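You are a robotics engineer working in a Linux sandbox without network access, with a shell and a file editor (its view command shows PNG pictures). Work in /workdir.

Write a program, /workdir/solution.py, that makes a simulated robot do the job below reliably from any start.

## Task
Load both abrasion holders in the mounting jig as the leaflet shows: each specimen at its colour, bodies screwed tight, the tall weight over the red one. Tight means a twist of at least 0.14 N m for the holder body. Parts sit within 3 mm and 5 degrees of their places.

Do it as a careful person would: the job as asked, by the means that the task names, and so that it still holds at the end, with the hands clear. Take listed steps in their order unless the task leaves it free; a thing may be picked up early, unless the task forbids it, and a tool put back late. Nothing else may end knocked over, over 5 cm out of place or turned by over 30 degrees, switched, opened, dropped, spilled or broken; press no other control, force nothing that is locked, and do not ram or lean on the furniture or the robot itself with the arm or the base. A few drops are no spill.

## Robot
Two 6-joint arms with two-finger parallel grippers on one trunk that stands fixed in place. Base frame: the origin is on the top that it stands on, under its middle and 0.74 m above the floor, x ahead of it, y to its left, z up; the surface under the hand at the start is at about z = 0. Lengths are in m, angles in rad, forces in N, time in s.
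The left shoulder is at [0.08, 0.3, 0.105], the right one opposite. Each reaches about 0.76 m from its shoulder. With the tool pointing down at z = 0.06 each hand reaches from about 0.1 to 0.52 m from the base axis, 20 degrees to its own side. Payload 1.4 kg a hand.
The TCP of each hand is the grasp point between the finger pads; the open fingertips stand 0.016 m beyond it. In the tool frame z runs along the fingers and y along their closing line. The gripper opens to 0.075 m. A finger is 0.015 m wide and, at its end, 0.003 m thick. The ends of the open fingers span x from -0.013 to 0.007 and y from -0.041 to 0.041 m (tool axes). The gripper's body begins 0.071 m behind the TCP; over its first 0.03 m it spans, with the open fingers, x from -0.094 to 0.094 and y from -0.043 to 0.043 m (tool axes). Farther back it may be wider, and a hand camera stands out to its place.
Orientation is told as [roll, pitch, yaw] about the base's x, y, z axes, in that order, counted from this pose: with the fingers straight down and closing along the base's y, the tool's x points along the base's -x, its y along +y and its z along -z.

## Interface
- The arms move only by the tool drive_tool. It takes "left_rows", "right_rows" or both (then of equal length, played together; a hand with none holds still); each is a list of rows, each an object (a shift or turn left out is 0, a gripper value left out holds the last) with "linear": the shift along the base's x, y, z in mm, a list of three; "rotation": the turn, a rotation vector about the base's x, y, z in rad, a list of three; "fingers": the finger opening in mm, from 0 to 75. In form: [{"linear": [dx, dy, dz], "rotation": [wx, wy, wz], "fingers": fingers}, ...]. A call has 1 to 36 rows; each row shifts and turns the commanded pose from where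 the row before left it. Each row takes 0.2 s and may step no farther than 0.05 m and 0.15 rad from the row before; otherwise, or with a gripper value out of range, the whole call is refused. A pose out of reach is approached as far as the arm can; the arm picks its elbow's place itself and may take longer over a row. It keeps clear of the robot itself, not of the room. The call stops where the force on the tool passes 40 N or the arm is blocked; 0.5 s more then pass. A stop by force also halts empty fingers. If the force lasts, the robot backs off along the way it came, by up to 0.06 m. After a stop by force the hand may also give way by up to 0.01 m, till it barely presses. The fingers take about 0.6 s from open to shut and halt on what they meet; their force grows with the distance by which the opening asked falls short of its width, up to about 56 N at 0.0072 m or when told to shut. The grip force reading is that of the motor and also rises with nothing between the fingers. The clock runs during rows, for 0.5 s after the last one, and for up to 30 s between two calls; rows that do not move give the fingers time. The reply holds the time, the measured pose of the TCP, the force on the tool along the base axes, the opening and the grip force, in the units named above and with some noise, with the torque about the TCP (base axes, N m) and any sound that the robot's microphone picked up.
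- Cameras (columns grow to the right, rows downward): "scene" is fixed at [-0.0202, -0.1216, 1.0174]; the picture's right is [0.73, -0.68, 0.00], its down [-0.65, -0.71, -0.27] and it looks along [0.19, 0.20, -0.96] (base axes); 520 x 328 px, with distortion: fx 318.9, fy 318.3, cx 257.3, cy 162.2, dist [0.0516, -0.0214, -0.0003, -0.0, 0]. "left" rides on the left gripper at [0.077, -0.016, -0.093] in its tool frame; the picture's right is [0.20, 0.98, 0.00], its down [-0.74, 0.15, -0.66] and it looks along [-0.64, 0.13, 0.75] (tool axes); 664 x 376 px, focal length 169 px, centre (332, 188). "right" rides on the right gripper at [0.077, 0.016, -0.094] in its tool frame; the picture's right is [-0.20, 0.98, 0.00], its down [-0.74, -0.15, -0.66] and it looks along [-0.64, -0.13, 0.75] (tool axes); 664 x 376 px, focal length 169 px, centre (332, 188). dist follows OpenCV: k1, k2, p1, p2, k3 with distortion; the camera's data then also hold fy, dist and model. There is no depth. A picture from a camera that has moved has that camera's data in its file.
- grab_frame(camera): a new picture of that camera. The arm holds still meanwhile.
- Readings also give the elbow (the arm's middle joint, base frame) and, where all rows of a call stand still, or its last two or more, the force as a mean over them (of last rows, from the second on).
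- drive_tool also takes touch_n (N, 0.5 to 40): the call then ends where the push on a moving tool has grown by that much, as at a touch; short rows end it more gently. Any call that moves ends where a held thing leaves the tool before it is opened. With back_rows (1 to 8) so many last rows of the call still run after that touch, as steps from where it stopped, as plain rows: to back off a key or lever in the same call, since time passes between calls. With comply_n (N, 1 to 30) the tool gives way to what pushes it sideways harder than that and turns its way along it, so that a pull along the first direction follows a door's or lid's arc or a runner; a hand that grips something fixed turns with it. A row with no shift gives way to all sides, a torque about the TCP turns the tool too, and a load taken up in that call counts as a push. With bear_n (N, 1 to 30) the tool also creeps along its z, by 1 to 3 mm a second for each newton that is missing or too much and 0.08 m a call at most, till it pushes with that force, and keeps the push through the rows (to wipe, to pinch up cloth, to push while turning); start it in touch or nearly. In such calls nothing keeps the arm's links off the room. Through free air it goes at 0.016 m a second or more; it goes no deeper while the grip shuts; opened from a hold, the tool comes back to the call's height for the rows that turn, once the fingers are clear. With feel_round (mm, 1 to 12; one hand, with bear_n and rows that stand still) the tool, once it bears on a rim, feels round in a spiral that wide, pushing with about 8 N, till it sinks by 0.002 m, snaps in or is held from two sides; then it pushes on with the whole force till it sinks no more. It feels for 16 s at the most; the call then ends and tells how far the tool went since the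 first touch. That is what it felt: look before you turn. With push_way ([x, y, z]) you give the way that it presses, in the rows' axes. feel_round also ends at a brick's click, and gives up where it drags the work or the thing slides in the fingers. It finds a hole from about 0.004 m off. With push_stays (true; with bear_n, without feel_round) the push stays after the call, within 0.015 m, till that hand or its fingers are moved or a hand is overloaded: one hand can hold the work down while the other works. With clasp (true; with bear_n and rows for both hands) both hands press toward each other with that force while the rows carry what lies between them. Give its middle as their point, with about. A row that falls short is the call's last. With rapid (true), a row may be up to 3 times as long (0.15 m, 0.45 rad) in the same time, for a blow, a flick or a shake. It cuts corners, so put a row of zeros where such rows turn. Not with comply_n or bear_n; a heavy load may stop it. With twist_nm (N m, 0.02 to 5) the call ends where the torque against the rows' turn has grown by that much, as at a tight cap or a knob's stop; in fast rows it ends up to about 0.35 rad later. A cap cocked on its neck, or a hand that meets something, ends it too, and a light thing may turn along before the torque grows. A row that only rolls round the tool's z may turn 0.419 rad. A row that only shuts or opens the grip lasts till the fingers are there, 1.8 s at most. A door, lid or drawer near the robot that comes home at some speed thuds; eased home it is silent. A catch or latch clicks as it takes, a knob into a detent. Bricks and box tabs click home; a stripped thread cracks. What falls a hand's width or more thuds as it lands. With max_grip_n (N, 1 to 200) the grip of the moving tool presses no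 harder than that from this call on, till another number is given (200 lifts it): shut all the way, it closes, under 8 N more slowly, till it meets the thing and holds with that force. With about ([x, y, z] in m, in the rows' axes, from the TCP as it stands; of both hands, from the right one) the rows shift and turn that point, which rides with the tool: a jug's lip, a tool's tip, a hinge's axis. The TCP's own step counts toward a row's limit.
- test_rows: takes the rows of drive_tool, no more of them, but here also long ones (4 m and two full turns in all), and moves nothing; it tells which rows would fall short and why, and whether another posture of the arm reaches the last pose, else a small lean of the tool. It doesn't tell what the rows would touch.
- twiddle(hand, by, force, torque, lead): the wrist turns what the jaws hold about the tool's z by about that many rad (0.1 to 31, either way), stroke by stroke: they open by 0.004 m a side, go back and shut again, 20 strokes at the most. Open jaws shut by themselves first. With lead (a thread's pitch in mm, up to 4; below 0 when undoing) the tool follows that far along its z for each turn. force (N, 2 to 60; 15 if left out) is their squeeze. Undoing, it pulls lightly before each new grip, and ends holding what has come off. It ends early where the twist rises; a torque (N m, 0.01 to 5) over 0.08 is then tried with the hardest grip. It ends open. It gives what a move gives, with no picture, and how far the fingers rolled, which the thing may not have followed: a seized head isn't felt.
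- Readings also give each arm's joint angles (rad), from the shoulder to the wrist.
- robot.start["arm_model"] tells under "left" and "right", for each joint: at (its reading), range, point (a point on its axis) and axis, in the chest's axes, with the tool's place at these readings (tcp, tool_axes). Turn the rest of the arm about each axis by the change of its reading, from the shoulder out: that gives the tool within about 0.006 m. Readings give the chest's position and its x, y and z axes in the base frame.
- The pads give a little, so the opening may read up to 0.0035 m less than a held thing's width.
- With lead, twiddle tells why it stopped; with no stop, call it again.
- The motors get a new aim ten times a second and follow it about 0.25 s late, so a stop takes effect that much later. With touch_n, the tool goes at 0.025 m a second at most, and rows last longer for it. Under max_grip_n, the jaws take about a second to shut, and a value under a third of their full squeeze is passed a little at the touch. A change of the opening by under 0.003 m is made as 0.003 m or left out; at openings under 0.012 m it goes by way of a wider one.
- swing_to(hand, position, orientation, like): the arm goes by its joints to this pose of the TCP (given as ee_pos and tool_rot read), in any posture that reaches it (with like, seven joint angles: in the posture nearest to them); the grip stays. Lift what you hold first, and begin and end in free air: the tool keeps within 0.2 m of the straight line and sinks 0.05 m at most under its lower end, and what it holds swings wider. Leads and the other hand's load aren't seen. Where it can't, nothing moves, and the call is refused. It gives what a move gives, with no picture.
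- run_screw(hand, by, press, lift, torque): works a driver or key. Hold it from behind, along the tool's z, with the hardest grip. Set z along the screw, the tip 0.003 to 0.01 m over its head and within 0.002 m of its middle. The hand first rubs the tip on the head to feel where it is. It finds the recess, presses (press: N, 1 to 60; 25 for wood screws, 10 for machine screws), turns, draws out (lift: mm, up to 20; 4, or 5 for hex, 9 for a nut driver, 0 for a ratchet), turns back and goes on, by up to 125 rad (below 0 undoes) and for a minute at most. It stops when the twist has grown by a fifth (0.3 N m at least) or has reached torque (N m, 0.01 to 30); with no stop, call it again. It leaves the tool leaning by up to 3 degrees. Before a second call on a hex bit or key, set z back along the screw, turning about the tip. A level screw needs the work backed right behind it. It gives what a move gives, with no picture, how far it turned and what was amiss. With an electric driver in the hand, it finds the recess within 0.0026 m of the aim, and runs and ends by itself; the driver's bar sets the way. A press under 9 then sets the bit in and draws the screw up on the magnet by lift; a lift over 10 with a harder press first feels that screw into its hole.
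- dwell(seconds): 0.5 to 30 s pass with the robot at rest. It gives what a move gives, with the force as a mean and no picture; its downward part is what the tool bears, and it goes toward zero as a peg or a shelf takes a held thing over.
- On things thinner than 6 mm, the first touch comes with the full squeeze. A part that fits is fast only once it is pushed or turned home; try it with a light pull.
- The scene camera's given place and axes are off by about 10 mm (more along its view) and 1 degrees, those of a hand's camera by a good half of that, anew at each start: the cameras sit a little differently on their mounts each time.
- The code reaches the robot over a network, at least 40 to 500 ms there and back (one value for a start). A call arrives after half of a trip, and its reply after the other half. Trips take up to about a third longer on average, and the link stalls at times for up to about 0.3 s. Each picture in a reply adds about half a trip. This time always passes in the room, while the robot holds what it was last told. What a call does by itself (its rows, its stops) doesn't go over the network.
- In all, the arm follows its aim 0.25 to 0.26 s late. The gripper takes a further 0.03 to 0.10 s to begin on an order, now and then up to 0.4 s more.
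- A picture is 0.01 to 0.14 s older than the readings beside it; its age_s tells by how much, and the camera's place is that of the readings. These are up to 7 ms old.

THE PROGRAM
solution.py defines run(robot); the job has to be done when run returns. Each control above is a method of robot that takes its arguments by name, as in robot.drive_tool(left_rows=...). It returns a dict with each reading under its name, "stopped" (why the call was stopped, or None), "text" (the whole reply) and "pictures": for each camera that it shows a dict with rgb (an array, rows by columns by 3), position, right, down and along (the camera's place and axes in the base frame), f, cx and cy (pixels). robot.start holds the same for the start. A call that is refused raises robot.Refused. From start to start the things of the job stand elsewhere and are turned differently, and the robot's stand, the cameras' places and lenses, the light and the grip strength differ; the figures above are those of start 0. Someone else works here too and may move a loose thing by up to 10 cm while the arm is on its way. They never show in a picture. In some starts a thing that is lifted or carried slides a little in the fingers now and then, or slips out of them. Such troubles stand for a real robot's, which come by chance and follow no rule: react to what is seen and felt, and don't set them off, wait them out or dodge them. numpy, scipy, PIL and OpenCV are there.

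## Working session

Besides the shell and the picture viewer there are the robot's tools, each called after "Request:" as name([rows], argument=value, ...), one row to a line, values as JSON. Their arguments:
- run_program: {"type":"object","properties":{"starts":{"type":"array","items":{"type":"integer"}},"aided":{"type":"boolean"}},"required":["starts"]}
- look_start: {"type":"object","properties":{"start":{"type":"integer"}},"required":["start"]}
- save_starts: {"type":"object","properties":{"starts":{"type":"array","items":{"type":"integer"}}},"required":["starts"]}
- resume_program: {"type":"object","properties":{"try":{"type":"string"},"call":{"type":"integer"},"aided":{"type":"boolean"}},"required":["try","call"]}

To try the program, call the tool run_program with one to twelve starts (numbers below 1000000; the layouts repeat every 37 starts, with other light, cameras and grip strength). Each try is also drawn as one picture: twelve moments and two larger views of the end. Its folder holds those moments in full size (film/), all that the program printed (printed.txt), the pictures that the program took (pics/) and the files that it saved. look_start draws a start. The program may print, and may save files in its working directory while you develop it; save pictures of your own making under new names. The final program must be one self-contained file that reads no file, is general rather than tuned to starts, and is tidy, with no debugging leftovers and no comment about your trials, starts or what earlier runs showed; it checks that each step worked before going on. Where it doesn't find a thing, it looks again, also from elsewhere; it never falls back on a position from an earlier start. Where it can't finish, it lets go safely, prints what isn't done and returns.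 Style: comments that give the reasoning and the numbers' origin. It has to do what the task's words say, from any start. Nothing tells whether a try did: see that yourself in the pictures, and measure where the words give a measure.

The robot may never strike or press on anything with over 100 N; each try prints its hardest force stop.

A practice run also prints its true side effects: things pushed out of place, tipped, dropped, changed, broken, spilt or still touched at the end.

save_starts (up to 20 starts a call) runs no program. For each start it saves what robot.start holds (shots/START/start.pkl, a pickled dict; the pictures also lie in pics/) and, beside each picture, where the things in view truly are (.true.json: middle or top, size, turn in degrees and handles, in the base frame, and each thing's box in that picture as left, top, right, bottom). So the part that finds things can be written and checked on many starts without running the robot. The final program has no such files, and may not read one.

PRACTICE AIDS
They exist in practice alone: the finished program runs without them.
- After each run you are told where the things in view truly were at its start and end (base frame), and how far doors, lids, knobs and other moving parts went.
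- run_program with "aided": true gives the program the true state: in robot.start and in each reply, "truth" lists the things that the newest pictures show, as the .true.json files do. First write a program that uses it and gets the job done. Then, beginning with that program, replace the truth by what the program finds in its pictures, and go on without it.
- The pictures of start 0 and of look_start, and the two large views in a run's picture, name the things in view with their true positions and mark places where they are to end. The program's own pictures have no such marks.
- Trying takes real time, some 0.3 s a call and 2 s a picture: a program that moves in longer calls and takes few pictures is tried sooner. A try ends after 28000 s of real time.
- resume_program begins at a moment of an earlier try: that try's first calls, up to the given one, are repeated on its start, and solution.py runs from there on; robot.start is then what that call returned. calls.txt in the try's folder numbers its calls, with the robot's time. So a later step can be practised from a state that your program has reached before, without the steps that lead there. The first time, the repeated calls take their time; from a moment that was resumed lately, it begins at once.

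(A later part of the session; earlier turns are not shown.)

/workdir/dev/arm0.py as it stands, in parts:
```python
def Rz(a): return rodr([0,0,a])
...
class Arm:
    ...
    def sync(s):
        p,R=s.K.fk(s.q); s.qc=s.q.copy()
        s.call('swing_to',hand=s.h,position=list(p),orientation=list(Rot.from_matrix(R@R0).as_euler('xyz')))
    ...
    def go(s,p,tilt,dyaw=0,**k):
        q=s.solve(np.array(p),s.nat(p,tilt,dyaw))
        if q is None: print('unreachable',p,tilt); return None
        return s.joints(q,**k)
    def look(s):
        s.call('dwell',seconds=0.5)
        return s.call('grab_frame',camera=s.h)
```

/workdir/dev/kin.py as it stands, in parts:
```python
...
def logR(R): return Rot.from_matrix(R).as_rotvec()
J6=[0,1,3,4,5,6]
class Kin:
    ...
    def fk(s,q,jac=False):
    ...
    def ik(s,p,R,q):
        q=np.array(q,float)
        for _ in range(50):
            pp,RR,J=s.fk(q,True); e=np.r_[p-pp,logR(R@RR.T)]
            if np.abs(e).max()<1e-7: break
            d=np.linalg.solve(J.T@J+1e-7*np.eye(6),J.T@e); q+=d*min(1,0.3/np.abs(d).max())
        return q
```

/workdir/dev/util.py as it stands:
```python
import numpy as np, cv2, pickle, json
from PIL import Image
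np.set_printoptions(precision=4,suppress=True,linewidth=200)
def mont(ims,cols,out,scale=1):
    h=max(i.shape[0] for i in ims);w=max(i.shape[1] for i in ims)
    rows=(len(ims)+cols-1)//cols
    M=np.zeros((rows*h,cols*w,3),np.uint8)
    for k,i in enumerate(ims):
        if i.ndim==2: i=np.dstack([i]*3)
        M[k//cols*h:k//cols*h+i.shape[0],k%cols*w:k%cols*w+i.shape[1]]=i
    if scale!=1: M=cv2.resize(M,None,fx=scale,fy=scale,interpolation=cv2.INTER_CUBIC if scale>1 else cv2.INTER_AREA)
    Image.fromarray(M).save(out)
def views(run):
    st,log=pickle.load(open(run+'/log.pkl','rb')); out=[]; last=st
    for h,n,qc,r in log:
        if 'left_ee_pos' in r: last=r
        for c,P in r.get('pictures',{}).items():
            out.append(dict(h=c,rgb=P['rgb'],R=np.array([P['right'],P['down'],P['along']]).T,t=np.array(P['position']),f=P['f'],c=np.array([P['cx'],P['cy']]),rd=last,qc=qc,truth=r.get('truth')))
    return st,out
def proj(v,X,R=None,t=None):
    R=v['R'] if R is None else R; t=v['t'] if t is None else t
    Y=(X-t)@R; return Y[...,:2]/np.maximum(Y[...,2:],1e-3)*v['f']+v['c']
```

```bash
cd /workdir; cat > dev/edge0.py <<'E'
from util import *
from scipy.optimize import least_squares
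def rodr(w): return cv2.Rodrigues(np.asarray(w,float))[0]
def poly(P,step=0.004,trim=0.001,closed=True,n=None):
    P=np.array(P,float); X=[];T=[]
    for k,(a,b) in enumerate(zip(P,np.roll(P,-1,0))):
        if not closed and k==len(P)-1: break
        L=np.linalg.norm(b-a); m=n[k%len(n)] if n else max(2,int(L/step))
        s=np.linspace(trim/L,1-trim/L,m)[:,None]; X.append(a+(b-a)*s); T.append(np.tile((b-a)/L,(m,1)))
    return np.vstack(X),np.vstack(T)
def measure(img,uv,n,rng,sign=None):
    """strongest edge along the normals; img float HxWxC"""
    s=np.arange(-rng-1,rng+1.01,0.25); t=np.c_[-n[:,1],n[:,0]]
    prof=0
    for o in(-1,0,1):
        P=(uv+o*t)[:,None]+s[None,:,None]*n[:,None]
        prof=prof+cv2.remap(img,P[...,0].astype('f4'),P[...,1].astype('f4'),cv2.INTER_CUBIC,borderMode=cv2.BORDER_REPLICATE)/3
    if prof.ndim==2: prof=prof[...,None]
    g=prof[:,6:]-prof[:,:-6]; sc=s[3:-3]
    g=np.linalg.norm(g,axis=2) if sign is None else (g*sign[:,None]).sum(2)
    w=g*np.exp(-0.5*(sc/(rng*1.2))**2)
    pk=np.zeros_like(g,bool); pk[:,1:-1]=(g[:,1:-1]>=g[:,:-2])&(g[:,1:-1]>g[:,2:])
    k=np.argmax(np.where(pk,w,-1),1); i=np.arange(len(k)); ok=pk[i,k]; k=np.clip(k,1,len(sc)-2)
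    a,b,c=g[i,k-1],g[i,k],g[i,k+1]
    return sc[k]+0.25*0.5*(a-c)/np.minimum(a-2*b+c,-1e-6),np.where(ok,b,0)
def gripmask(v):
    g=cv2.GaussianBlur(v['rgb'].max(2),(0,0),1)<75
    g=cv2.morphologyEx(g.astype('u1'),cv2.MORPH_OPEN,np.ones((3,3)))
    n,l=cv2.connectedComponents(g); ids=set(l[-5,250:420])-{0}
    m=np.isin(l,list(ids)).astype('u1'); m[260:,130:540]=1
    return cv2.dilate(m,np.ones((9,9)))>0
E
cat > dev/jigfit.py <<'E'
import sys; sys.path.insert(0,'dev')
from edge0 import *
G0=dict(L=110,W=55,hx=52.5,hy=7.3,ri=25.3,ro=31.6,hz=4.5,bx=-72,rx=34.5,ly=-42.5,lw=12.5,lh=6.7,sx=100,sy=45,sz=1.5,sr=3.3,lz=0.1)
def model(G):
    g={k:v/1000 for k,v in G.items()}; out=[]
    def rect(cx,cy,w,h,z): return [(cx-w,cy-h,z),(cx+w,cy-h,z),(cx+w,cy+h,z),(cx-w,cy+h,z)]
    out.append(('plate',*poly(rect(0,0,g['L'],g['W'],0),n=[40,20],trim=0.003)))
    out.append(('blue',*poly(rect(g['bx'],g['ly'],g['lw'],g['lh'],g['lz']),n=[10,5],trim=0.002)))
    out.append(('red',*poly(rect(g['rx'],g['ly'],g['lw'],g['lh'],g['lz']),n=[10,5],trim=0.002)))
    a=np.radians(30+60*np.arange(6))
    for s in(-1,1):
        for nm,r in(('ho',g['ro']),('hi',g['ri'])):
            out.append((nm,*poly(np.c_[s*g['hx']+r/.866025*np.cos(a),g['hy']+r/.866025*np.sin(a),np.full(6,g['hz'])],n=[7],trim=0.003)))
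        for u in(-1,1):
            b=np.linspace(0,2*np.pi,8,endpoint=False)
            out.append(('screw',np.c_[s*g['sx']+g['sr']*np.cos(b),u*g['sy']+g['sr']*np.sin(b),np.full(8,g['sz'])],np.c_[-np.sin(b),np.cos(b),0*b]))
    return np.concatenate([[o[0]]*len(o[1]) for o in out]),np.vstack([o[1] for o in out]),np.vstack([o[2] for o in out])
def observe(v,G,R,t,rng,thin=False):
    nm,X,T=model(G); N=np.c_[T[:,1],-T[:,0],0*T[:,0]]
    uv=proj(v,X,R,t); d=proj(v,X+1e-4*T,R,t)-uv; n=np.c_[d[:,1],-d[:,0]]; n/=np.linalg.norm(n,axis=1)[:,None]+1e-12
    n*=np.sign(((proj(v,X+1e-4*N,R,t)-uv)*n).sum(1))[:,None]
    face=((t-X)*N).sum(1)>0
    ok=(uv>3).all(1)&(uv<[660,372]).all(1)&(((X-t)@R)[:,2]>0.02)
    ui=np.clip(uv,0,[663,375]).astype(int); ok&=~v['mask'][ui[:,1],ui[:,0]]
    ok&=~((nm=='ho')&face)&~((nm=='hi')&~face)
    sg=np.zeros((len(X),3)); sg[nm=='plate']=[-.8,-.5,-.3]; sg[nm=='blue']=[.8,.6,0]; sg[nm=='red']=[0,.7,.7]; sg[nm=='screw']=[.58,.58,.58]
    uv=np.clip(uv,-100,1000)
    off,s=measure(v['img'],uv,n,rng,sg); o2,s2=measure(v['img'],uv,n,rng)
    h=(nm=='ho')|(nm=='hi'); off[h]=o2[h]; s[h]=s2[h]
    if thin: ok&=~h&(nm!='screw')
    ok&=s>12
    return np.flatnonzero(ok),(uv+off[:,None]*n)[ok],n[ok],np.minimum(s[ok]/40,1)
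def pose(v,G,R,t,rngs=(14,10,6,4,2,1.5,1.5)):
    _,X,_=model(G)
    for rng in rngs:
        i,p,n,w=observe(v,G,R,t,rng,rng>3)
        f=lambda x:np.r_[((proj(v,X[i],rodr(x[:3])@R,t+x[3:])-p)*n).sum(1)*w,x[:3]*rng*5,x[3:]*rng*30]
        r=least_squares(f,np.zeros(6),loss='cauchy',f_scale=max(0.3,rng/5),x_scale=[.01]*3+[.002]*3); R=rodr(r.x[:3])@R; t=t+r.x[3:]
    v['obs']=(i,p,n,w); v['res']=r.fun[:-6]
    return R,t
def prep(v):
    v['img']=cv2.GaussianBlur(v['rgb'].astype('f4'),(0,0),0.6); v['mask']=gripmask(v); v['c']=np.array([331.5,187.5])
def coarse(v,G,R,t):
    # search rotations of the camera for the best overlap of cream colour with the plate
    im=cv2.GaussianBlur(v['img'],(0,0),1.5); cream=(im[...,0]>im[...,1]-6)&(im[...,0]-im[...,2]>18)&(im[...,0]>150)
    nm,X,T=model(G); X=X[nm=='plate'];T=T[nm=='plate']; N=np.c_[T[:,1],-T[:,0],0*T[:,0]]
    best=(-1e9,)
    for a in np.arange(-.14,.141,.02):
      for b in np.arange(-.14,.141,.02):
        for c in(-.05,0,.05):
          R2=R@rodr([a,b,c]); sc=0
          for s in(1,-1):
            uv=proj(v,X-s*0.004*N,R2,t); ok=(uv>0).all(1)&(uv<[663,375]).all(1); u=uv[ok].astype(int)
            sc+=((cream[u[:,1],u[:,0]]*2-1)*s*~v['mask'][u[:,1],u[:,0]]).sum()
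          if sc>best[0]: best=(sc,R2)
    return best[1]
def draw(v,X,R,t,col=(255,0,255),im=None,k=2):
    im=cv2.resize(v['rgb'],None,fx=k,fy=k,interpolation=cv2.INTER_CUBIC) if im is None else im
    for p in proj(v,X,R,t):
        if np.abs(p).max()<2000: cv2.circle(im,tuple(np.round(((p+.5)*k-.5)*16).astype(int)),12,col,-1,cv2.LINE_AA,4)
    return im
if __name__=='__main__':
    st,V=views('runs/006_start0'); V=V[7:]
    o=np.array([0.272,0.11,0.01]); B=rodr([0,0,np.radians(-88)])
    G=dict(G0); ims=[]
    for v in V:
        prep(v); R=B.T@v['R']; t=B.T@(v['t']-o); R=coarse(v,G,R,t)
        v['Rj'],v['tj']=pose(v,G,R,t)
        print(v['h'],len(v['res']),np.median(np.abs(v['res'])).round(2),np.degrees(cv2.Rodrigues(B@v['Rj']@v['R'].T)[0].ravel()).round(1),((B@v['tj']+o-v['t'])*1000).round(1))
        ims.append(draw(v,model(G)[1],v['Rj'],v['tj'],k=1)[::-1,::-1][150:])
    pickle.dump(V,open('tmp/V.pkl','wb'))
    mont(ims,4,'tmp/a.png',0.7)
E
time python3 dev/jigfit.py
```

```text
left 95 0.12 [  0.4 -18.8  -1.8] [-84.6  20.6 -38.5]
left 240 0.27 [1.5 1.  0. ] [  3.3  -3.  -13.1]
left 283 0.26 [3.  0.6 0. ] [  7.4  -1.2 -13.1]
left 289 0.27 [ 2.2  1.2 -0.4] [  0.6  -0.8 -12.7]
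left 195 0.3 [2.6 0.2 0.5] [  0.3   1.5 -10.8]
left 198 0.21 [2.4 0.3 0.1] [  2.3  -3.  -12.8]
left 253 0.27 [ 1.6  0.3 -0.1] [  0.8  -0.8 -14.7]
left 232 0.2 [ 1.7  1.7 -0.1] [  4.   -6.2 -15. ]
left 162 0.19 [ 1.8 -1.  -0.8] [ -1.5  -0.9 -14.6]
left 229 0.28 [ 2.4  1.1 -0.4] [ -0.3  -1.8 -10.1]
left 227 0.24 [2.7 0.6 0.2] [  1.6  -2.5 -11.8]
left 200 0.24 [ 2.4  0.8 -0.3] [ -0.1  -1.4 -10.5]
left 112 0.13 [ 1.3  0.9 -1.4] [-13.7   8.   -4. ]
left 86 0.17 [3.1 2.5 0. ] [ 1.  -0.5  1.4]
left 169 0.24 [2.6 0.4 0.4] [  0.1  -3.2 -11.1]
left 220 0.17 [ 1.3  0.2 -0.3] [ -5.8  -8.2 -10.2]
left 234 0.23 [ 1.7  0.7 -0.2] [  1.2  -3.4 -14.3]
left 247 0.27 [ 1.1  1.1 -0.4] [  1.7  -5.  -12.3]
right 108 0.1 [1.6 6.7 2.2] [ 18.3 -16.4   3.8]
right 99 0.15 [1.  2.3 1.1] [  5.5 -19.   -5.8]
right 203 0.29 [ 2.  -1.3  2.2] [ -3.    3.8 -17.5]
right 129 0.17 [1.7 2.8 2.1] [  3.2  -8.6 -12.4]
right 123 0.07 [ 1.6 -2.   1.8] [ -1.7 -13.2 -22.4]
right 171 0.15 [ 1.9 -1.1  2. ] [-10.1  24.5 -19.1]
right 113 0.13 [1.6 7.9 1.8] [ 19.2  -8.3 -23.2]
right 186 0.32 [15.2 -1.1  3.5] [ -1.  -21.1 -55.4]
right 136 0.59 [6.7 3.9 2.4] [ 16.6 -23.9 -21.4]
right 237 0.21 [ 2.1 -1.4  1.9] [  3.1   5.7 -19.5]
right 112 0.12 [10.5  2.8  7.2] [ 14.8 -11.8 -41.9]
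right 120 0.15 [ 4.2 -7.4  4.3] [-33.1   5.6 -18.6]
right 221 0.23 [ 1.8 -1.5  2.1] [ -1.7   7.  -19.9]
right 120 0.24 [9.4 2.3 2.1] [ 12.5 -38.8 -27.6]
right 117 0.15 [1.4 5.  1.4] [-7.2  9.5  9.5]
right 248 0.32 [ 2.3 -1.4  2.1] [ -2.1   1.5 -24.1]
right 108 0.11 [-1.2 -1.3  0.6] [-22.    0.1  10.7]
right 107 0.22 [-9.3 -0.7  2.1] [-17.6  62.1   9. ]
real	0m8.299s
user	0m7.704s
sys	0m0.632s
```

```bash
cd /workdir; cat > tmp/t.py <<'E'
import sys; sys.path.insert(0,'dev')
from jigfit import *
V=pickle.load(open('tmp/V.pkl','rb'))
o=np.array([0.272,0.11,0.01]); B=rodr([0,0,np.radians(-88)])
G=dict(G0)
for v in V:
    w,d=((np.radians([2,.7,0]),[0.001,-0.002,-0.0125]) if v['h']=='left' else (np.radians([2,-1.4,2.1]),[-0.002,0.005,-0.02]))
    R=B.T@rodr(w)@v['R']; t=B.T@(v['t']+d-o)
    v['Rj'],v['tj']=pose(v,G,R,t,(8,6,4,3,2,1.5))
keys=[k for k in G if k!='L']
for it in range(3):
    def f(x):
        g=dict(G); g.update({k:G[k]+d for k,d in zip(keys,x)}); X=model(g)[1]; r=[]
        for j,v in enumerate(V):
            y=x[len(keys)+6*j:][:6]/1000; i,p,n,w=v['obs']
            r.append(((proj(v,X[i],rodr(y[:3])@v['Rj'],v['tj']+y[3:])-p)*n).sum(1)*w)
        return np.concatenate(r)
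    r=least_squares(f,np.zeros(len(keys)+6*len(V)),loss='cauchy',f_scale=0.25,max_nfev=8,diff_step=None)
    G.update({k:G[k]+d for k,d in zip(keys,r.x)})
    for j,v in enumerate(V):
        y=r.x[len(keys)+6*j:][:6]/1000
        v['Rj'],v['tj']=pose(v,G,rodr(y[:3])@v['Rj'],v['tj']+y[3:],(2,1.5))
    print({k:round(float(x),2) for k,x in G.items()},np.median(np.abs(r.fun)))
for v in V: print(v['h'],len(v['res']),np.median(np.abs(v['res'])).round(2),np.degrees(cv2.Rodrigues(B@v['Rj']@v['R'].T)[0].ravel()).round(1),((B@v['tj']+o-v['t'])*1000).round(1))
pickle.dump((G,V),open('tmp/V2.pkl','wb'))
E
time python3 tmp/t.py
```

```text
{'L': 110.0, 'W': 55.39, 'hx': 52.74, 'hy': 7.72, 'ri': 25.61, 'ro': 31.76, 'hz': 5.16, 'bx': -71.91, 'rx': 33.73, 'ly': -42.2, 'lw': 12.28, 'lh': 6.52, 'sx': 98.97, 'sy': 44.23, 'sz': 2.8, 'sr': 3.89, 'lz': 0.85} 0.11478776878345438
{'L': 110.0, 'W': 55.38, 'hx': 52.75, 'hy': 7.79, 'ri': 25.62, 'ro': 31.76, 'hz': 5.2, 'bx': -71.99, 'rx': 33.51, 'ly': -42.17, 'lw': 12.28, 'lh': 6.53, 'sx': 98.79, 'sy': 44.12, 'sz': 3.09, 'sr': 4.04, 'lz': 0.97} 0.10616368478879659
{'L': 110.0, 'W': 55.38, 'hx': 52.75, 'hy': 7.79, 'ri': 25.65, 'ro': 31.75, 'hz': 5.22, 'bx': -71.99, 'rx': 33.51, 'ly': -42.18, 'lw': 12.27, 'lh': 6.53, 'sx': 98.78, 'sy': 44.12, 'sz': 3.12, 'sr': 4.04, 'lz': 0.97} 0.10412821953314694
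left 210 0.09 [ 2.1  1.6 -0.5] [ -1.9   6.9 -13.5]
left 241 0.12 [ 1.4  0.7 -0.1] [  2.4  -2.4 -13.5]
left 287 0.11 [ 2.8  0.4 -0.3] [  7.2   0.6 -13.3]
left 291 0.12 [ 2.1  1.  -0.5] [  0.4  -0.3 -13.1]
left 203 0.11 [2.5 0.6 0. ] [  2.2   2.6 -10.1]
left 203 0.1 [2.5 0.2 0.1] [  1.8  -2.5 -12.1]
left 249 0.08 [ 1.6  0.9 -0.2] [  3.   -0.6 -13.1]
left 239 0.14 [ 1.7  1.1 -0.1] [  1.7  -5.9 -14.9]
left 173 0.08 [ 2.1  0.6 -0.7] [  2.2  -1.6 -10.8]
left 236 0.12 [ 2.3  0.8 -0.5] [ -0.7  -1.5 -10.3]
left 226 0.1 [2.5 0.4 0. ] [  1.7  -1.5 -12.1]
left 206 0.1 [ 2.2  0.6 -0.4] [ -0.3  -0.8 -10.8]
left 63 0.11 [ 1.1 -0.8 -1.6] [ -6.8  -0.5 -18.1]
left 58 0.14 [ 2.6  1.6 -0.2] [  9.4  -2.  -21.7]
left 172 0.07 [2.3 0.2 0.1] [  0.3  -2.2 -11.8]
left 126 0.14 [-0.6  0.6 -1.6] [ -3.6   9.1 -11.4]
left 238 0.1 [ 1.8  0.6 -0.2] [  0.8  -3.6 -13.3]
left 244 0.13 [ 1.   0.9 -0.5] [  1.4  -4.4 -12.6]
right 251 0.1 [ 1.6 -1.   2.2] [ -2.2  15.8 -17.7]
right 221 0.1 [ 1.7 -1.1  1.6] [  2.4  12.8 -21. ]
right 213 0.14 [ 1.8 -1.2  2.2] [ -2.4   4.7 -17.4]
right 255 0.1 [ 1.3 -0.9  2. ] [ -8.5  25.8 -14.9]
right 279 0.09 [ 1.5 -1.   1.8] [ -1.   20.7 -18. ]
right 85 0.11 [ 1.5 -2.   2. ] [-12.5   5.6 -17.1]
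right 116 0.1 [ 1.8 -0.8  2. ] [ -5.5   7.5 -19.1]
right 294 0.1 [ 1.8 -1.   1.6] [ -6.2  20.9 -25.3]
right 274 0.09 [ 1.5 -1.4  2.1] [ -1.2  23.7 -15.1]
right 251 0.1 [ 1.8 -1.1  1.6] [  3.8   7.3 -18.1]
right 106 0.12 [10.2  2.6  7.1] [ 14.4 -10.6 -41.3]
right 249 0.1 [ 1.8 -1.3  1.9] [ -1.7  13.8 -20. ]
right 228 0.14 [ 1.7 -1.3  2. ] [ -1.    7.7 -19.2]
right 268 0.1 [ 1.7 -1.5  1.6] [ -2.   20.  -21.9]
right 223 0.12 [ 1.3 -0.9  1.5] [-10.3  21.1 -20.2]
right 261 0.15 [ 1.9 -1.5  1.7] [ -2.6   3.8 -23.7]
right 106 0.12 [6.2 0.1 3. ] [ -4.3   6.7 -33.6]
right 67 0.16 [ 4.1 -2.9 -0.7] [ -4.2   0.8 -14.6]
real	0m19.830s
user	0m25.164s
sys	0m0.525s
```

```bash
cd /workdir; cat > tmp/t2.py <<'E'
import sys; sys.path.insert(0,'dev')
from jigfit import *
from kin import *
G,V=pickle.load(open('tmp/V2.pkl','rb'))
st,_=pickle.load(open('runs/006_start0/log.pkl','rb'))
K={h:Kin(st['arm_model'][h]) for h in('left','right')}
V=[v for v in V if len(v['res'])>165]
for v in V:
    h=v['h']; q=np.array(v['rd'][h+'_joint angles'])[J6]; v['q']=q
    p,R=K[h].fk(q); v['Rm']=R.T@v['R']; v['tm']=R.T@(v['t']-p)
cam={}
for h in K:
    Rm=Rot.from_matrix([v['Rm'] for v in V if v['h']==h]); tm=np.array([v['tm'] for v in V if v['h']==h])
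    cam[h]=(Rm.mean().as_matrix(),tm.mean(0)); print(h,cam[h],tm.std(0)*1000,(Rm*Rm.mean().inv()).as_rotvec().std(0)*1000)
for v in V:
    h=v['h']; Rt=v['R']@cam[h][0].T; u,_,vt=np.linalg.svd(Rt); Rt=u@vt
    q=K[h].ik(v['t']-Rt@cam[h][1],Rt,v['q']); v['qq']=q
    v['dirn']=np.sign(v['qc']-q)
def grav(k,q):
    # unit gravity torque of a mass near the gripper
    p,R,J=k.fk(q,True); c=-R[:,2]*0.12
    return J.T@np.r_[0,0,-1,np.cross(c,[0,0,-1])]
def run(use):
    def pred(x,v):
        h=v['h']; y=x[5:][(h=='right')*30:][:30]/1000; q=v['qq']; g=grav(K[h],q)
        dq=y[:6]+y[12:18]*(g-GM[h])*10*('g' in use)+y[18:24]*v['dirn']*('b' in use)
        p,R=K[h].fk(q+dq)
        if 'base' in use: Rb=rodr(y[24:27]); p=Rb@(p-K[h].pt[0])+K[h].pt[0]+y[27:30]; R=Rb@R
        return R@rodr(y[6:9])@cam[h][0],p+R@(cam[h][1]+y[9:12])
    def f(x,show=False):
        B=rodr([0,0,np.radians(-88)+x[2]/1000]); o=np.array([.272,.11,.01])+np.r_[x[:2],x[4]]/1000; r=[]
        for v in V:
            R,t=pred(x,v); e=np.r_[logR(B@v['Rj']@R.T)*1000/5,(B@v['tj']*(1+x[3]/1000)+o-t)*1000]; r.append(e)
            if show: print(v['h'],e.round(1),v['dirn'])
        pr=np.r_[[1e3,1e3,1e3,1e3,5],np.tile(np.r_[[50]*6,[10]*3,[6]*3,[20]*6,[20]*6,[10]*6],2)]
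        return np.r_[np.concatenate(r),x/pr*0.5]
    r=least_squares(f,np.zeros(65)); x=r.x
    print(use,'rms',np.sqrt((r.fun[:-65].reshape(-1,6)**2).mean(0)).round(2),x[:5].round(1))
    for k in(0,1): print(x[5+30*k:][:30].reshape(5,6).round(1))
    return f,x
GM={h:np.mean([grav(K[h],v['qq']) for v in V if v['h']==h],0) for h in K}
run([]);run(['g']);run(['b']);f,x=run(['g','b']);f(x,True);run(['g','b','base'])
E
time python3 tmp/t2.py
```

```text
left (array([[ 0.2029, -0.7392, -0.6422],
       [ 0.9792,  0.1527,  0.1336],
       [-0.0007, -0.6559,  0.7548]]), array([ 0.0772, -0.016 , -0.0941])) [0.2979 0.1398 0.2263] [0.8956 0.9823 0.8373]
right (array([[-0.2033, -0.7378, -0.6437],
       [ 0.9791, -0.154 , -0.1327],
       [-0.0012, -0.6572,  0.7537]]), array([ 0.0772,  0.0152, -0.0936])) [0.4638 0.2247 0.1814] [0.9149 0.8284 0.5881]
[] rms [0.68 0.6  0.9  0.79 0.58 0.66] [10.2  7.7  0.  50.8  4.5]
[[-33.9   9.1  -0.1  26.9   3.9 -40.6]
 [ -7.8  -1.5   1.3  -3.7   1.4  -0.2]
 [  0.   -0.    0.   -0.   -0.   -0. ]
 [  0.    0.   -0.   -0.   -0.   -0. ]
 [ -0.    0.    0.   -0.   -0.    0. ]]
[[ 32.6  14.4 -12.7 -34.6   9.7  -0.5]
 [ -7.2  -1.1   0.6 -10.4  -3.    6.8]
 [  0.    0.    0.    0.    0.    0. ]
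 [  0.    0.    0.    0.    0.    0. ]
 [  0.    0.    0.    0.    0.    0. ]]
['g'] rms [0.52 0.5  0.89 0.8  0.5  0.59] [ 8.3  9.1  0.7 51.1  2.2]
[[-32.4  -2.6  10.4  22.9   4.9 -38.6]
 [ -6.3   3.8   1.2  -3.2   1.5   1.8]
 [  0.    5.6  -3.7  17.   18.2  -3.7]
 [  0.   -0.   -0.    0.   -0.    0. ]
 [ -0.    0.   -0.    0.   -0.    0. ]]
[[ 37.5  15.3 -10.9 -34.5   9.4   3.5]
 [ -6.1  -4.4   0.7 -10.3  -2.9   8.5]
 [ -0.    0.7  -3.3  11.2 -15.3   1.9]
 [  0.    0.    0.    0.    0.    0. ]
 [  0.    0.    0.    0.    0.    0. ]]
['b'] rms [0.53 0.5  0.61 0.58 0.48 0.56] [10.5  8.   3.5 44.1  5.6]
[[-35.3   9.3  -3.1  32.1   5.4 -39. ]
 [ -7.2  -4.    1.3  -4.6   1.3   1. ]
 [  0.    0.   -0.    0.   -0.    0. ]
 [ -3.   -1.6  -0.6  -1.7  -2.1  -0.3]
 [ -0.   -0.    0.    0.    0.   -0. ]]
[[ 30.8  16.6 -13.9 -34.    9.4  -4.4]
 [ -8.6  -3.3   0.3 -11.5  -2.8   6.6]
 [ -0.    0.    0.    0.    0.    0. ]
 [ -2.8  -0.4  -0.5   0.2  -1.7  -0.2]
 [  0.    0.    0.    0.    0.    0. ]]
['g', 'b'] rms [0.45 0.37 0.6  0.58 0.4  0.51] [ 8.6  9.9  6.3 45.8  2.3]
[[-35.4  -3.9  14.5  22.9   6.2 -36.7]
 [ -6.    0.7   1.2  -4.3   1.4   2.4]
 [ -0.    7.8  -2.8  16.1  14.3  -3.8]
 [ -2.7  -2.2  -0.5  -0.2  -2.3  -0.2]
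 [  0.   -0.    0.   -0.    0.    0. ]]
[[ 35.8  19.4 -11.6 -36.7   9.5  -2.3]
 [ -8.5  -5.9   0.3 -11.2  -2.5   8.1]
 [  0.   -0.4  -1.9   9.6 -11.2   1.1]
 [ -2.7  -0.4  -0.3   0.8  -1.6   0.2]
 [  0.    0.    0.    0.    0.    0. ]]
left [ 0.3  0.   0.1  0.2 -0.5  1.2] [-1.  1. -1.  1.  1.  1.]
left [-0.9 -0.7  0.9 -0.7  0.4 -0.5] [ 1. -1.  1.  1. -1. -1.]
left [ 1.3 -0.1 -0.2 -0.4 -0.2 -0.5] [ 1. -1. -1. -1.  1.  1.]
left [-0.1 -0.2 -0.3 -0.7  0.1  0.3] [-1. -1.  1.  1.  1.  1.]
left [ 0.3 -0.3  0.1  0.7  0.2  0. ] [ 1.  1. -1. -1. -1. -1.]
left [ 0.1 -0.2 -0.3  0.2  0.1 -0.3] [ 1. -1.  1.  1. -1. -1.]
left [ 0.2 -0.3  0.6  0.3 -0.4  0.3] [ 1.  1. -1.  1.  1.  1.]
left [ 0.6  0.5  0.9 -0.1 -0.7  0.1] [ 1. -1.  1.  1.  1. -1.]
left [ 0.1  0.4 -0.4  0.5  0.6  0. ] [-1. -1.  1. -1. -1.  1.]
left [-0.2 -0.5 -0.8  0.3  0.5 -0. ] [-1. -1.  1. -1.  1.  1.]
left [ 0.3  0.3 -0.7  0.4 -0.3 -0.5] [ 1.  1. -1.  1. -1. -1.]
left [-0.2 -0.  -0.3  0.1 -0.   0.1] [-1.  1. -1. -1. -1. -1.]
left [ 0.1 -0.2 -0.2 -0.2 -0.1  0.1] [ 1. -1.  1. -1. -1. -1.]
left [ 0.6  0.2  0.1 -0.5 -0.1 -0. ] [ 1.  1. -1.  1.  1.  1.]
left [-0.2 -0.2  0.9 -0.   0.  -0.3] [-1.  1.  1.  1.  1.  1.]
right [-0.7 -0.1  1.   0.3 -0.5 -0.8] [-1.  1. -1. -1.  1.  1.]
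right [-0.4  0.1 -0.1  0.3 -0.6 -1. ] [ 1. -1.  1.  1. -1.  1.]
right [ 0.3  0.1  0.6  0.2 -0.2 -0.2] [-1.  1. -1.  1.  1.  1.]
right [-0.2  0.5  0.5  0.6  0.4  0.4] [-1. -1.  1. -1. -1. -1.]
right [-0.2 -0.1  0.5 -0.4  0.3  0.2] [ 1. -1. -1.  1.  1.  1.]
right [ 0.2 -0.5 -1.2 -0.5  0.1 -0.5] [-1.  1. -1.  1.  1.  1.]
right [ 0.5 -0.5  0.8 -0.3  0.3  0.7] [-1. -1.  1. -1. -1. -1.]
right [-0.1  0.3 -0.2  0.5 -0.5  0.1] [ 1.  1. -1.  1.  1.  1.]
right [ 0.2 -0.3 -0.1  0.2 -0.2  0.5] [-1.  1. -1.  1.  1.  1.]
right [ 0.   0.1 -0.1 -0.4  0.6  0.5] [-1. -1. -1.  1.  1.  1.]
right [ 0.2 -0.8 -0.1 -2.   0.9 -0.8] [ 1. -1.  1. -1. -1. -1.]
right [-0.8  0.5 -0.5  1.1 -0.1 -0.1] [ 1.  1. -1. -1. -1. -1.]
right [ 0.1 -0.5 -0.9  0.3 -0.1  1. ] [-1.  1. -1.  1.  1.  1.]
['g', 'b', 'base'] rms [0.25 0.3  0.22 0.3  0.29 0.28] [ 6.1  7.1 -7.5 43.7  1.1]
[[-24.    3.1  18.2  27.   -8.1 -38. ]
 [ -6.9  -3.5   1.2  -4.3   1.6   3.4]
 [  0.    7.   -3.7  20.1  11.4  -0.7]
 [ -2.9  -1.3  -0.3  -0.3  -2.1  -0.7]
 [  3.6 -17.5   1.    3.    0.4  -1.2]]
[[ 20.5  10.1 -11.7 -32.1 -17.8   4.9]
 [ -6.5  -4.5   0.9 -10.7  -3.4   8.2]
 [  0.    0.9  -3.4  11.6  -9.3   1.7]
 [ -2.4  -1.   -0.2   0.4  -1.3  -1.2]
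 [-16.  -22.1   0.8  -3.   -0.4  -3.3]]
real	0m38.264s
user	0m43.895s
sys	0m0.140s
```

```bash
cd /workdir; cat dev/kin.py dev/arm0.py > solution.py; cat >> solution.py <<'E'
def run(robot):
    log=[]
    def close(a,xy,z,back,tilts,dy=0):
        for t,zz,b in zip(tilts,z,back):
            u=np.array(xy)-a.base; u/=np.linalg.norm(u); u=(Rz(dy)@np.r_[u,0])[:2]
            p=np.r_[np.array(xy)+u*b,zz]
            if a.go(p,t,dy) is not None: a.look()
    a=Arm(robot,'left',log); a.sync()
    a.go([0.40,0.29,0.16],0.3)
    close(a,(0.352,0.38),(0.13,0.09,0.075),(0.0,0.03,0.03),(-0.1,0.3,0.5))
    a.go([0.40,0.40,0.17],0.5)
    close(a,(0.38,0.286),(0.16,0.15),(0.03,0.08),(0.3,0.6))
    a.go([0.40,0.2,0.17],0.5); a.go([0.36,0.17,0.10],0.6,0.9); a.look(); a.go([0.36,0.17,0.07],0.9,0.9); a.look(); a.go([0.36,0.17,0.17],0.5)
    a.go([0.40,0.29,0.17],0.5);a.go([0.30,0.5,0.17],0.3)
    a=Arm(robot,'right',log); a.sync()
    a.go([0.3,-0.25,0.14],0.2)
    close(a,(0.186,-0.195),(0.09,0.07,0.06),(0.02,0.04,0.05),(-0.3,0.1,0.3))
    a.go([0.26,-0.14,0.13],0.1)
    close(a,(0.17,-0.076),(0.11,0.095,0.09),(0.0,0.04,0.06),(-0.3,0.2,0.5))
    a.go([0.24,0.0,0.13],0.1)
    close(a,(0.144,0.032),(0.09,0.06,0.05),(0.0,0.04,0.05),(-0.1,0.3,0.5))
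    a.go([0.18,0.13,0.12],0.3)
    close(a,(0.145,0.185),(0.06,0.05,0.05,0.05),(-0.02,0.02,0.04,0.0),(0.2,0.35,0.5,0.6))
    a.go([0.18,0.13,0.13],0.3);a.go([0.3,-0.05,0.13],0.2)
    close(a,(0.294,-0.097),(0.10,0.09),(0.0,0.04),(-0.2,0.4))
    close(a,(0.38,-0.102),(0.08,0.07),(0.0,0.05),(0,0.5))
    pickle.dump((robot.start,log),open('log.pkl','wb'))
E
```

```text
(no output)
```

Request:
run_program(starts=[0], aided=true)

```text
start 0: the program ran to its end; ended at 119 s after 83 calls; force stops 0; side effects: none; picture: runs/007_start0/film.png
truly, at the start (base frame, m): blue specimen disc middle [0.353, 0.408, 0.021], turned -91.0 degrees; foam disc middle [0.413, 0.407, 0.022], turned -91.0 degrees; holder insert middle [0.186, -0.195, 0.01], turned 155.0 degrees; holder spindle middle [0.35, 0.286, 0.058], turned -91.0 degrees; low loading weight middle [0.38, -0.102, 0.01], turned -99.0 degrees; holder ring middle [0.145, 0.185, 0.008], turned -128.0 degrees; red specimen disc middle [0.352, 0.348, 0.021], turned -91.0 degrees; foam disc middle [0.412, 0.347, 0.022], turned -91.0 degrees; holder insert middle [0.144, 0.032, 0.01], turned 72.0 degrees; holder spindle middle [0.41, 0.285, 0.058], turned -91.0 degrees; tall loading weight middle [0.294, -0.097, 0.016], turned -47.0 degrees; holder body middle [0.17, -0.076, 0.024], turned -55.0 degrees; holder body middle [0.369, 0.017, 0.024], turned 97.0 degrees; specimen board middle [0.382, 0.347, 0.017], turned -91.0 degrees; leaflet middle [0.579, 0.11, 0.133], turned -90.0 degrees
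truly, at the end (base frame, m): holder ring middle [0.172, 0.38, 0.008], turned -178.0 degrees; blue specimen disc middle [0.353, 0.408, 0.021], turned -91.0 degrees; foam disc middle [0.413, 0.407, 0.022], turned -91.0 degrees; holder insert middle [0.186, -0.195, 0.01], turned 155.0 degrees; holder spindle middle [0.35, 0.286, 0.058], turned -91.0 degrees; low loading weight middle [0.38, -0.102, 0.01], turned -99.0 degrees; holder ring middle [0.145, 0.185, 0.008], turned -128.0 degrees; red specimen disc middle [0.352, 0.348, 0.021], turned -91.0 degrees; foam disc middle [0.412, 0.347, 0.022], turned -91.0 degrees; holder insert middle [0.144, 0.032, 0.01], turned 72.0 degrees; holder spindle middle [0.41, 0.285, 0.058], turned -91.0 degrees; tall loading weight middle [0.294, -0.097, 0.016], turned -47.0 degrees; holder body middle [0.17, -0.076, 0.024], turned -55.0 degrees; holder body middle [0.369, 0.017, 0.024], turned 97.0 degrees; specimen board middle [0.382, 0.347, 0.017], turned -91.0 degrees; leaflet middle [0.579, 0.11, 0.133], turned -90.0 degrees
unreachable [ 0.17  -0.076  0.11 ] -0.3
right hand out of reach, approached as far as the arm can row 3 (row 3: the arm would meet the other arm; short by 0.011 m and 0.035 rad)
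right hand out of reach, approached as far as the arm can row 1 (row 1: the arm would meet the other arm; short by 0.005 m and 0.035 rad)
right hand out of reach, approached as far as the arm can row 3 (row 3: joint 4 at its end (1 is at the shoulder); short by 0.011 m and 0.087 rad)
```

```bash
cd /workdir; cat > tmp/t.py <<'E'
import sys; sys.path.insert(0,'dev')
from util import *
st,V=views('runs/007_start0')
ims=[]
for i,v in enumerate(V):
    a=v['rgb'][::-1,::-1][150:,130:530].copy(); cv2.putText(a,str(i),(5,15),0,0.5,(255,0,0),1); ims.append(a)
mont(ims,4,'tmp/a.png',1.2)
E
python3 tmp/t.py
```

```text
(no output)
```

View /workdir/tmp/a.png

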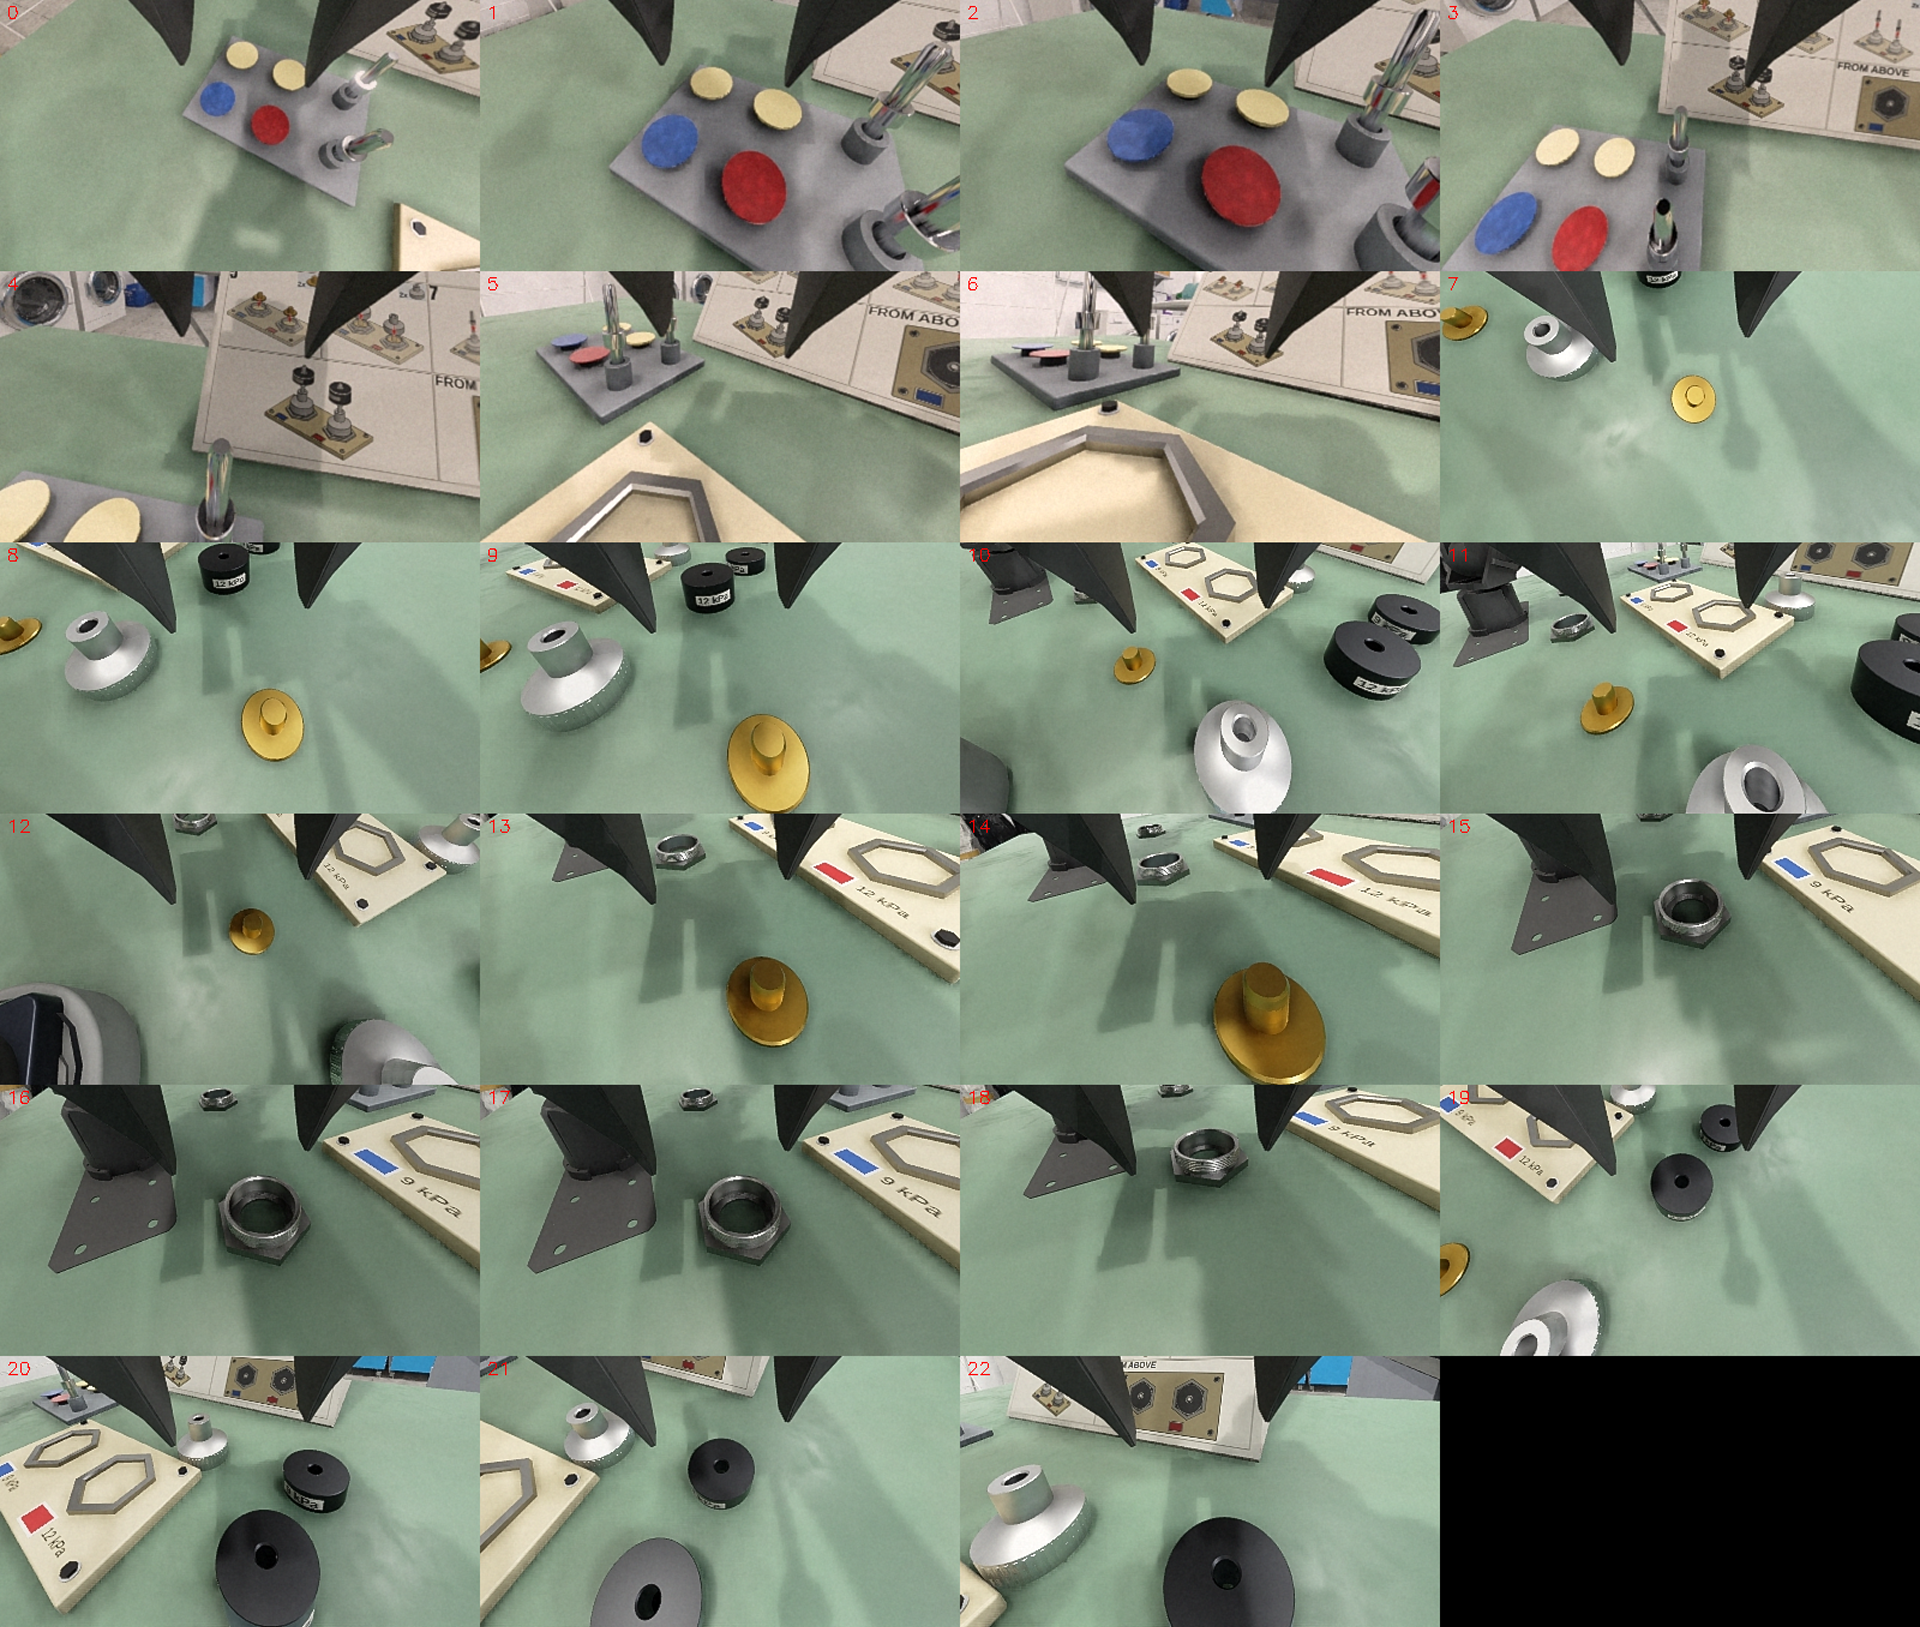

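```bash
cd /workdir; cat >> tmp/t2.py <<'E'
f,x=run(['g','b','base'])
pickle.dump((x,GM,cam),open('tmp/cal0.pkl','wb'))
E
sed -i 's/^run(\[\]).*$//' tmp/t2.py; python3 tmp/t2.py >/dev/null
cat > dev/zoom.py <<'E'
import sys; sys.path.insert(0,'dev')
from jigfit import *
from kin import *
x,GM,cam=pickle.load(open('tmp/cal0.pkl','rb'))
def grav(k,q):
    p,R,J=k.fk(q,True); c=-R[:,2]*0.12
    return J.T@np.r_[0,0,-1,np.cross(c,[0,0,-1])]
def load(run):
    st,V=views(run); K={h:Kin(st['arm_model'][h]) for h in('left','right')}
    for v in V:
        h=v['h']; q=np.array(v['rd'][h+'_joint angles'])[J6]; y=x[5:][(h=='right')*30:][:30]/1000; g=grav(K[h],q)
        p,R=K[h].fk(q+y[:6]+y[12:18]*(g-GM[h])*10+y[18:24]*np.sign(v['qc']-q))
        Rb=rodr(y[24:27]); p=Rb@(p-K[h].pt[0])+K[h].pt[0]+y[27:30]; R=Rb@R
        v['R'],v['t']=R@rodr(y[6:9])@cam[h][0],p+R@(cam[h][1]+y[9:12]); v['tool']=(p,R); prep(v)
    return V
def zoom(v,P,half,N=480):
    d=P-v['t']; L=np.linalg.norm(d); z=d/L; xx=np.cross(z,[0,0,1.]); xx/=np.linalg.norm(xx); R=np.array([xx,np.cross(z,xx),z]).T
    w=dict(R=R,t=v['t'],f=N/2*L/half,c=np.array([N/2-.5]*2))
    Kw=np.array([[w['f'],0,w['c'][0]],[0,w['f'],w['c'][1]],[0,0,1]]); Kv=np.array([[v['f'],0,v['c'][0]],[0,v['f'],v['c'][1]],[0,0,1]])
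    w['rgb']=cv2.warpPerspective(v['rgb'],Kv@v['R'].T@R@np.linalg.inv(Kw),(N,N),flags=cv2.INTER_CUBIC|cv2.WARP_INVERSE_MAP)
    return w
def circ(c,r,z,n=40):
    a=np.linspace(0,2*np.pi,n,endpoint=False); return np.c_[c[0]+r/1000*np.cos(a),c[1]+r/1000*np.sin(a),np.full(n,z/1000)],np.c_[-np.sin(a),np.cos(a),0*a]
def align(v,c,r,z,rngs=(6,4,2,1.5)):
    c=np.array(c,float)
    for rng in rngs:
        X,T=circ(c,r,z,60); uv=proj(v,X); d=proj(v,X+1e-4*T)-uv; n=np.c_[d[:,1],-d[:,0]]; n/=np.linalg.norm(n,axis=1)[:,None]
        o,s=measure(v['img'],uv,n,rng); p=uv+o[:,None]*n; w=np.minimum(s/40,1)
        c=c+least_squares(lambda y:((proj(v,X+np.r_[y,0]/1000)-p)*n).sum(1)*w,[0,0],loss='cauchy',f_scale=rng/4).x/1000
    return c
def show(v,c,circs,zc,half,N=480,gam=1):
    w=zoom(v,np.r_[c,zc],half,N); im=(255*(w['rgb']/255)**gam).astype('u1')
    for r,z in circs:
        for p in proj(w,circ(c,r,z,24)[0]): cv2.circle(im,tuple(np.round(p).astype(int)),1,(255,0,255),-1)
    return im
E
cat > tmp/t.py <<'E'
import sys; sys.path.insert(0,'dev')
from zoom import *
V=load('runs/007_start0'); W=load('runs/006_start0')
ims=[]
for v in (V[15],V[16],V[18],W[26]):
    ims.append(show(v,(0.145,0.185),[],0.008,0.034,gam=0.6))
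for v in (V[8],V[9],V[10]):
    ims.append(show(v,(0.170,-0.076),[],0.024,0.036))
ims.append(show(V[22],(0.369,0.017),[],0.024,0.036))
for v,c in ((V[9],(0.186,-0.195)),(V[11],(0.144,0.032))):
    ims.append(show(v,c,[],0.008,0.025))
for v,c in ((V[2],(0.41,0.285)),(V[5],(0.35,0.286))):
    ims.append(show(v,c,[],0.055,0.055))
mont(ims,4,'tmp/a.png')
E
python3 tmp/t.py
```

```text
(no output)
```

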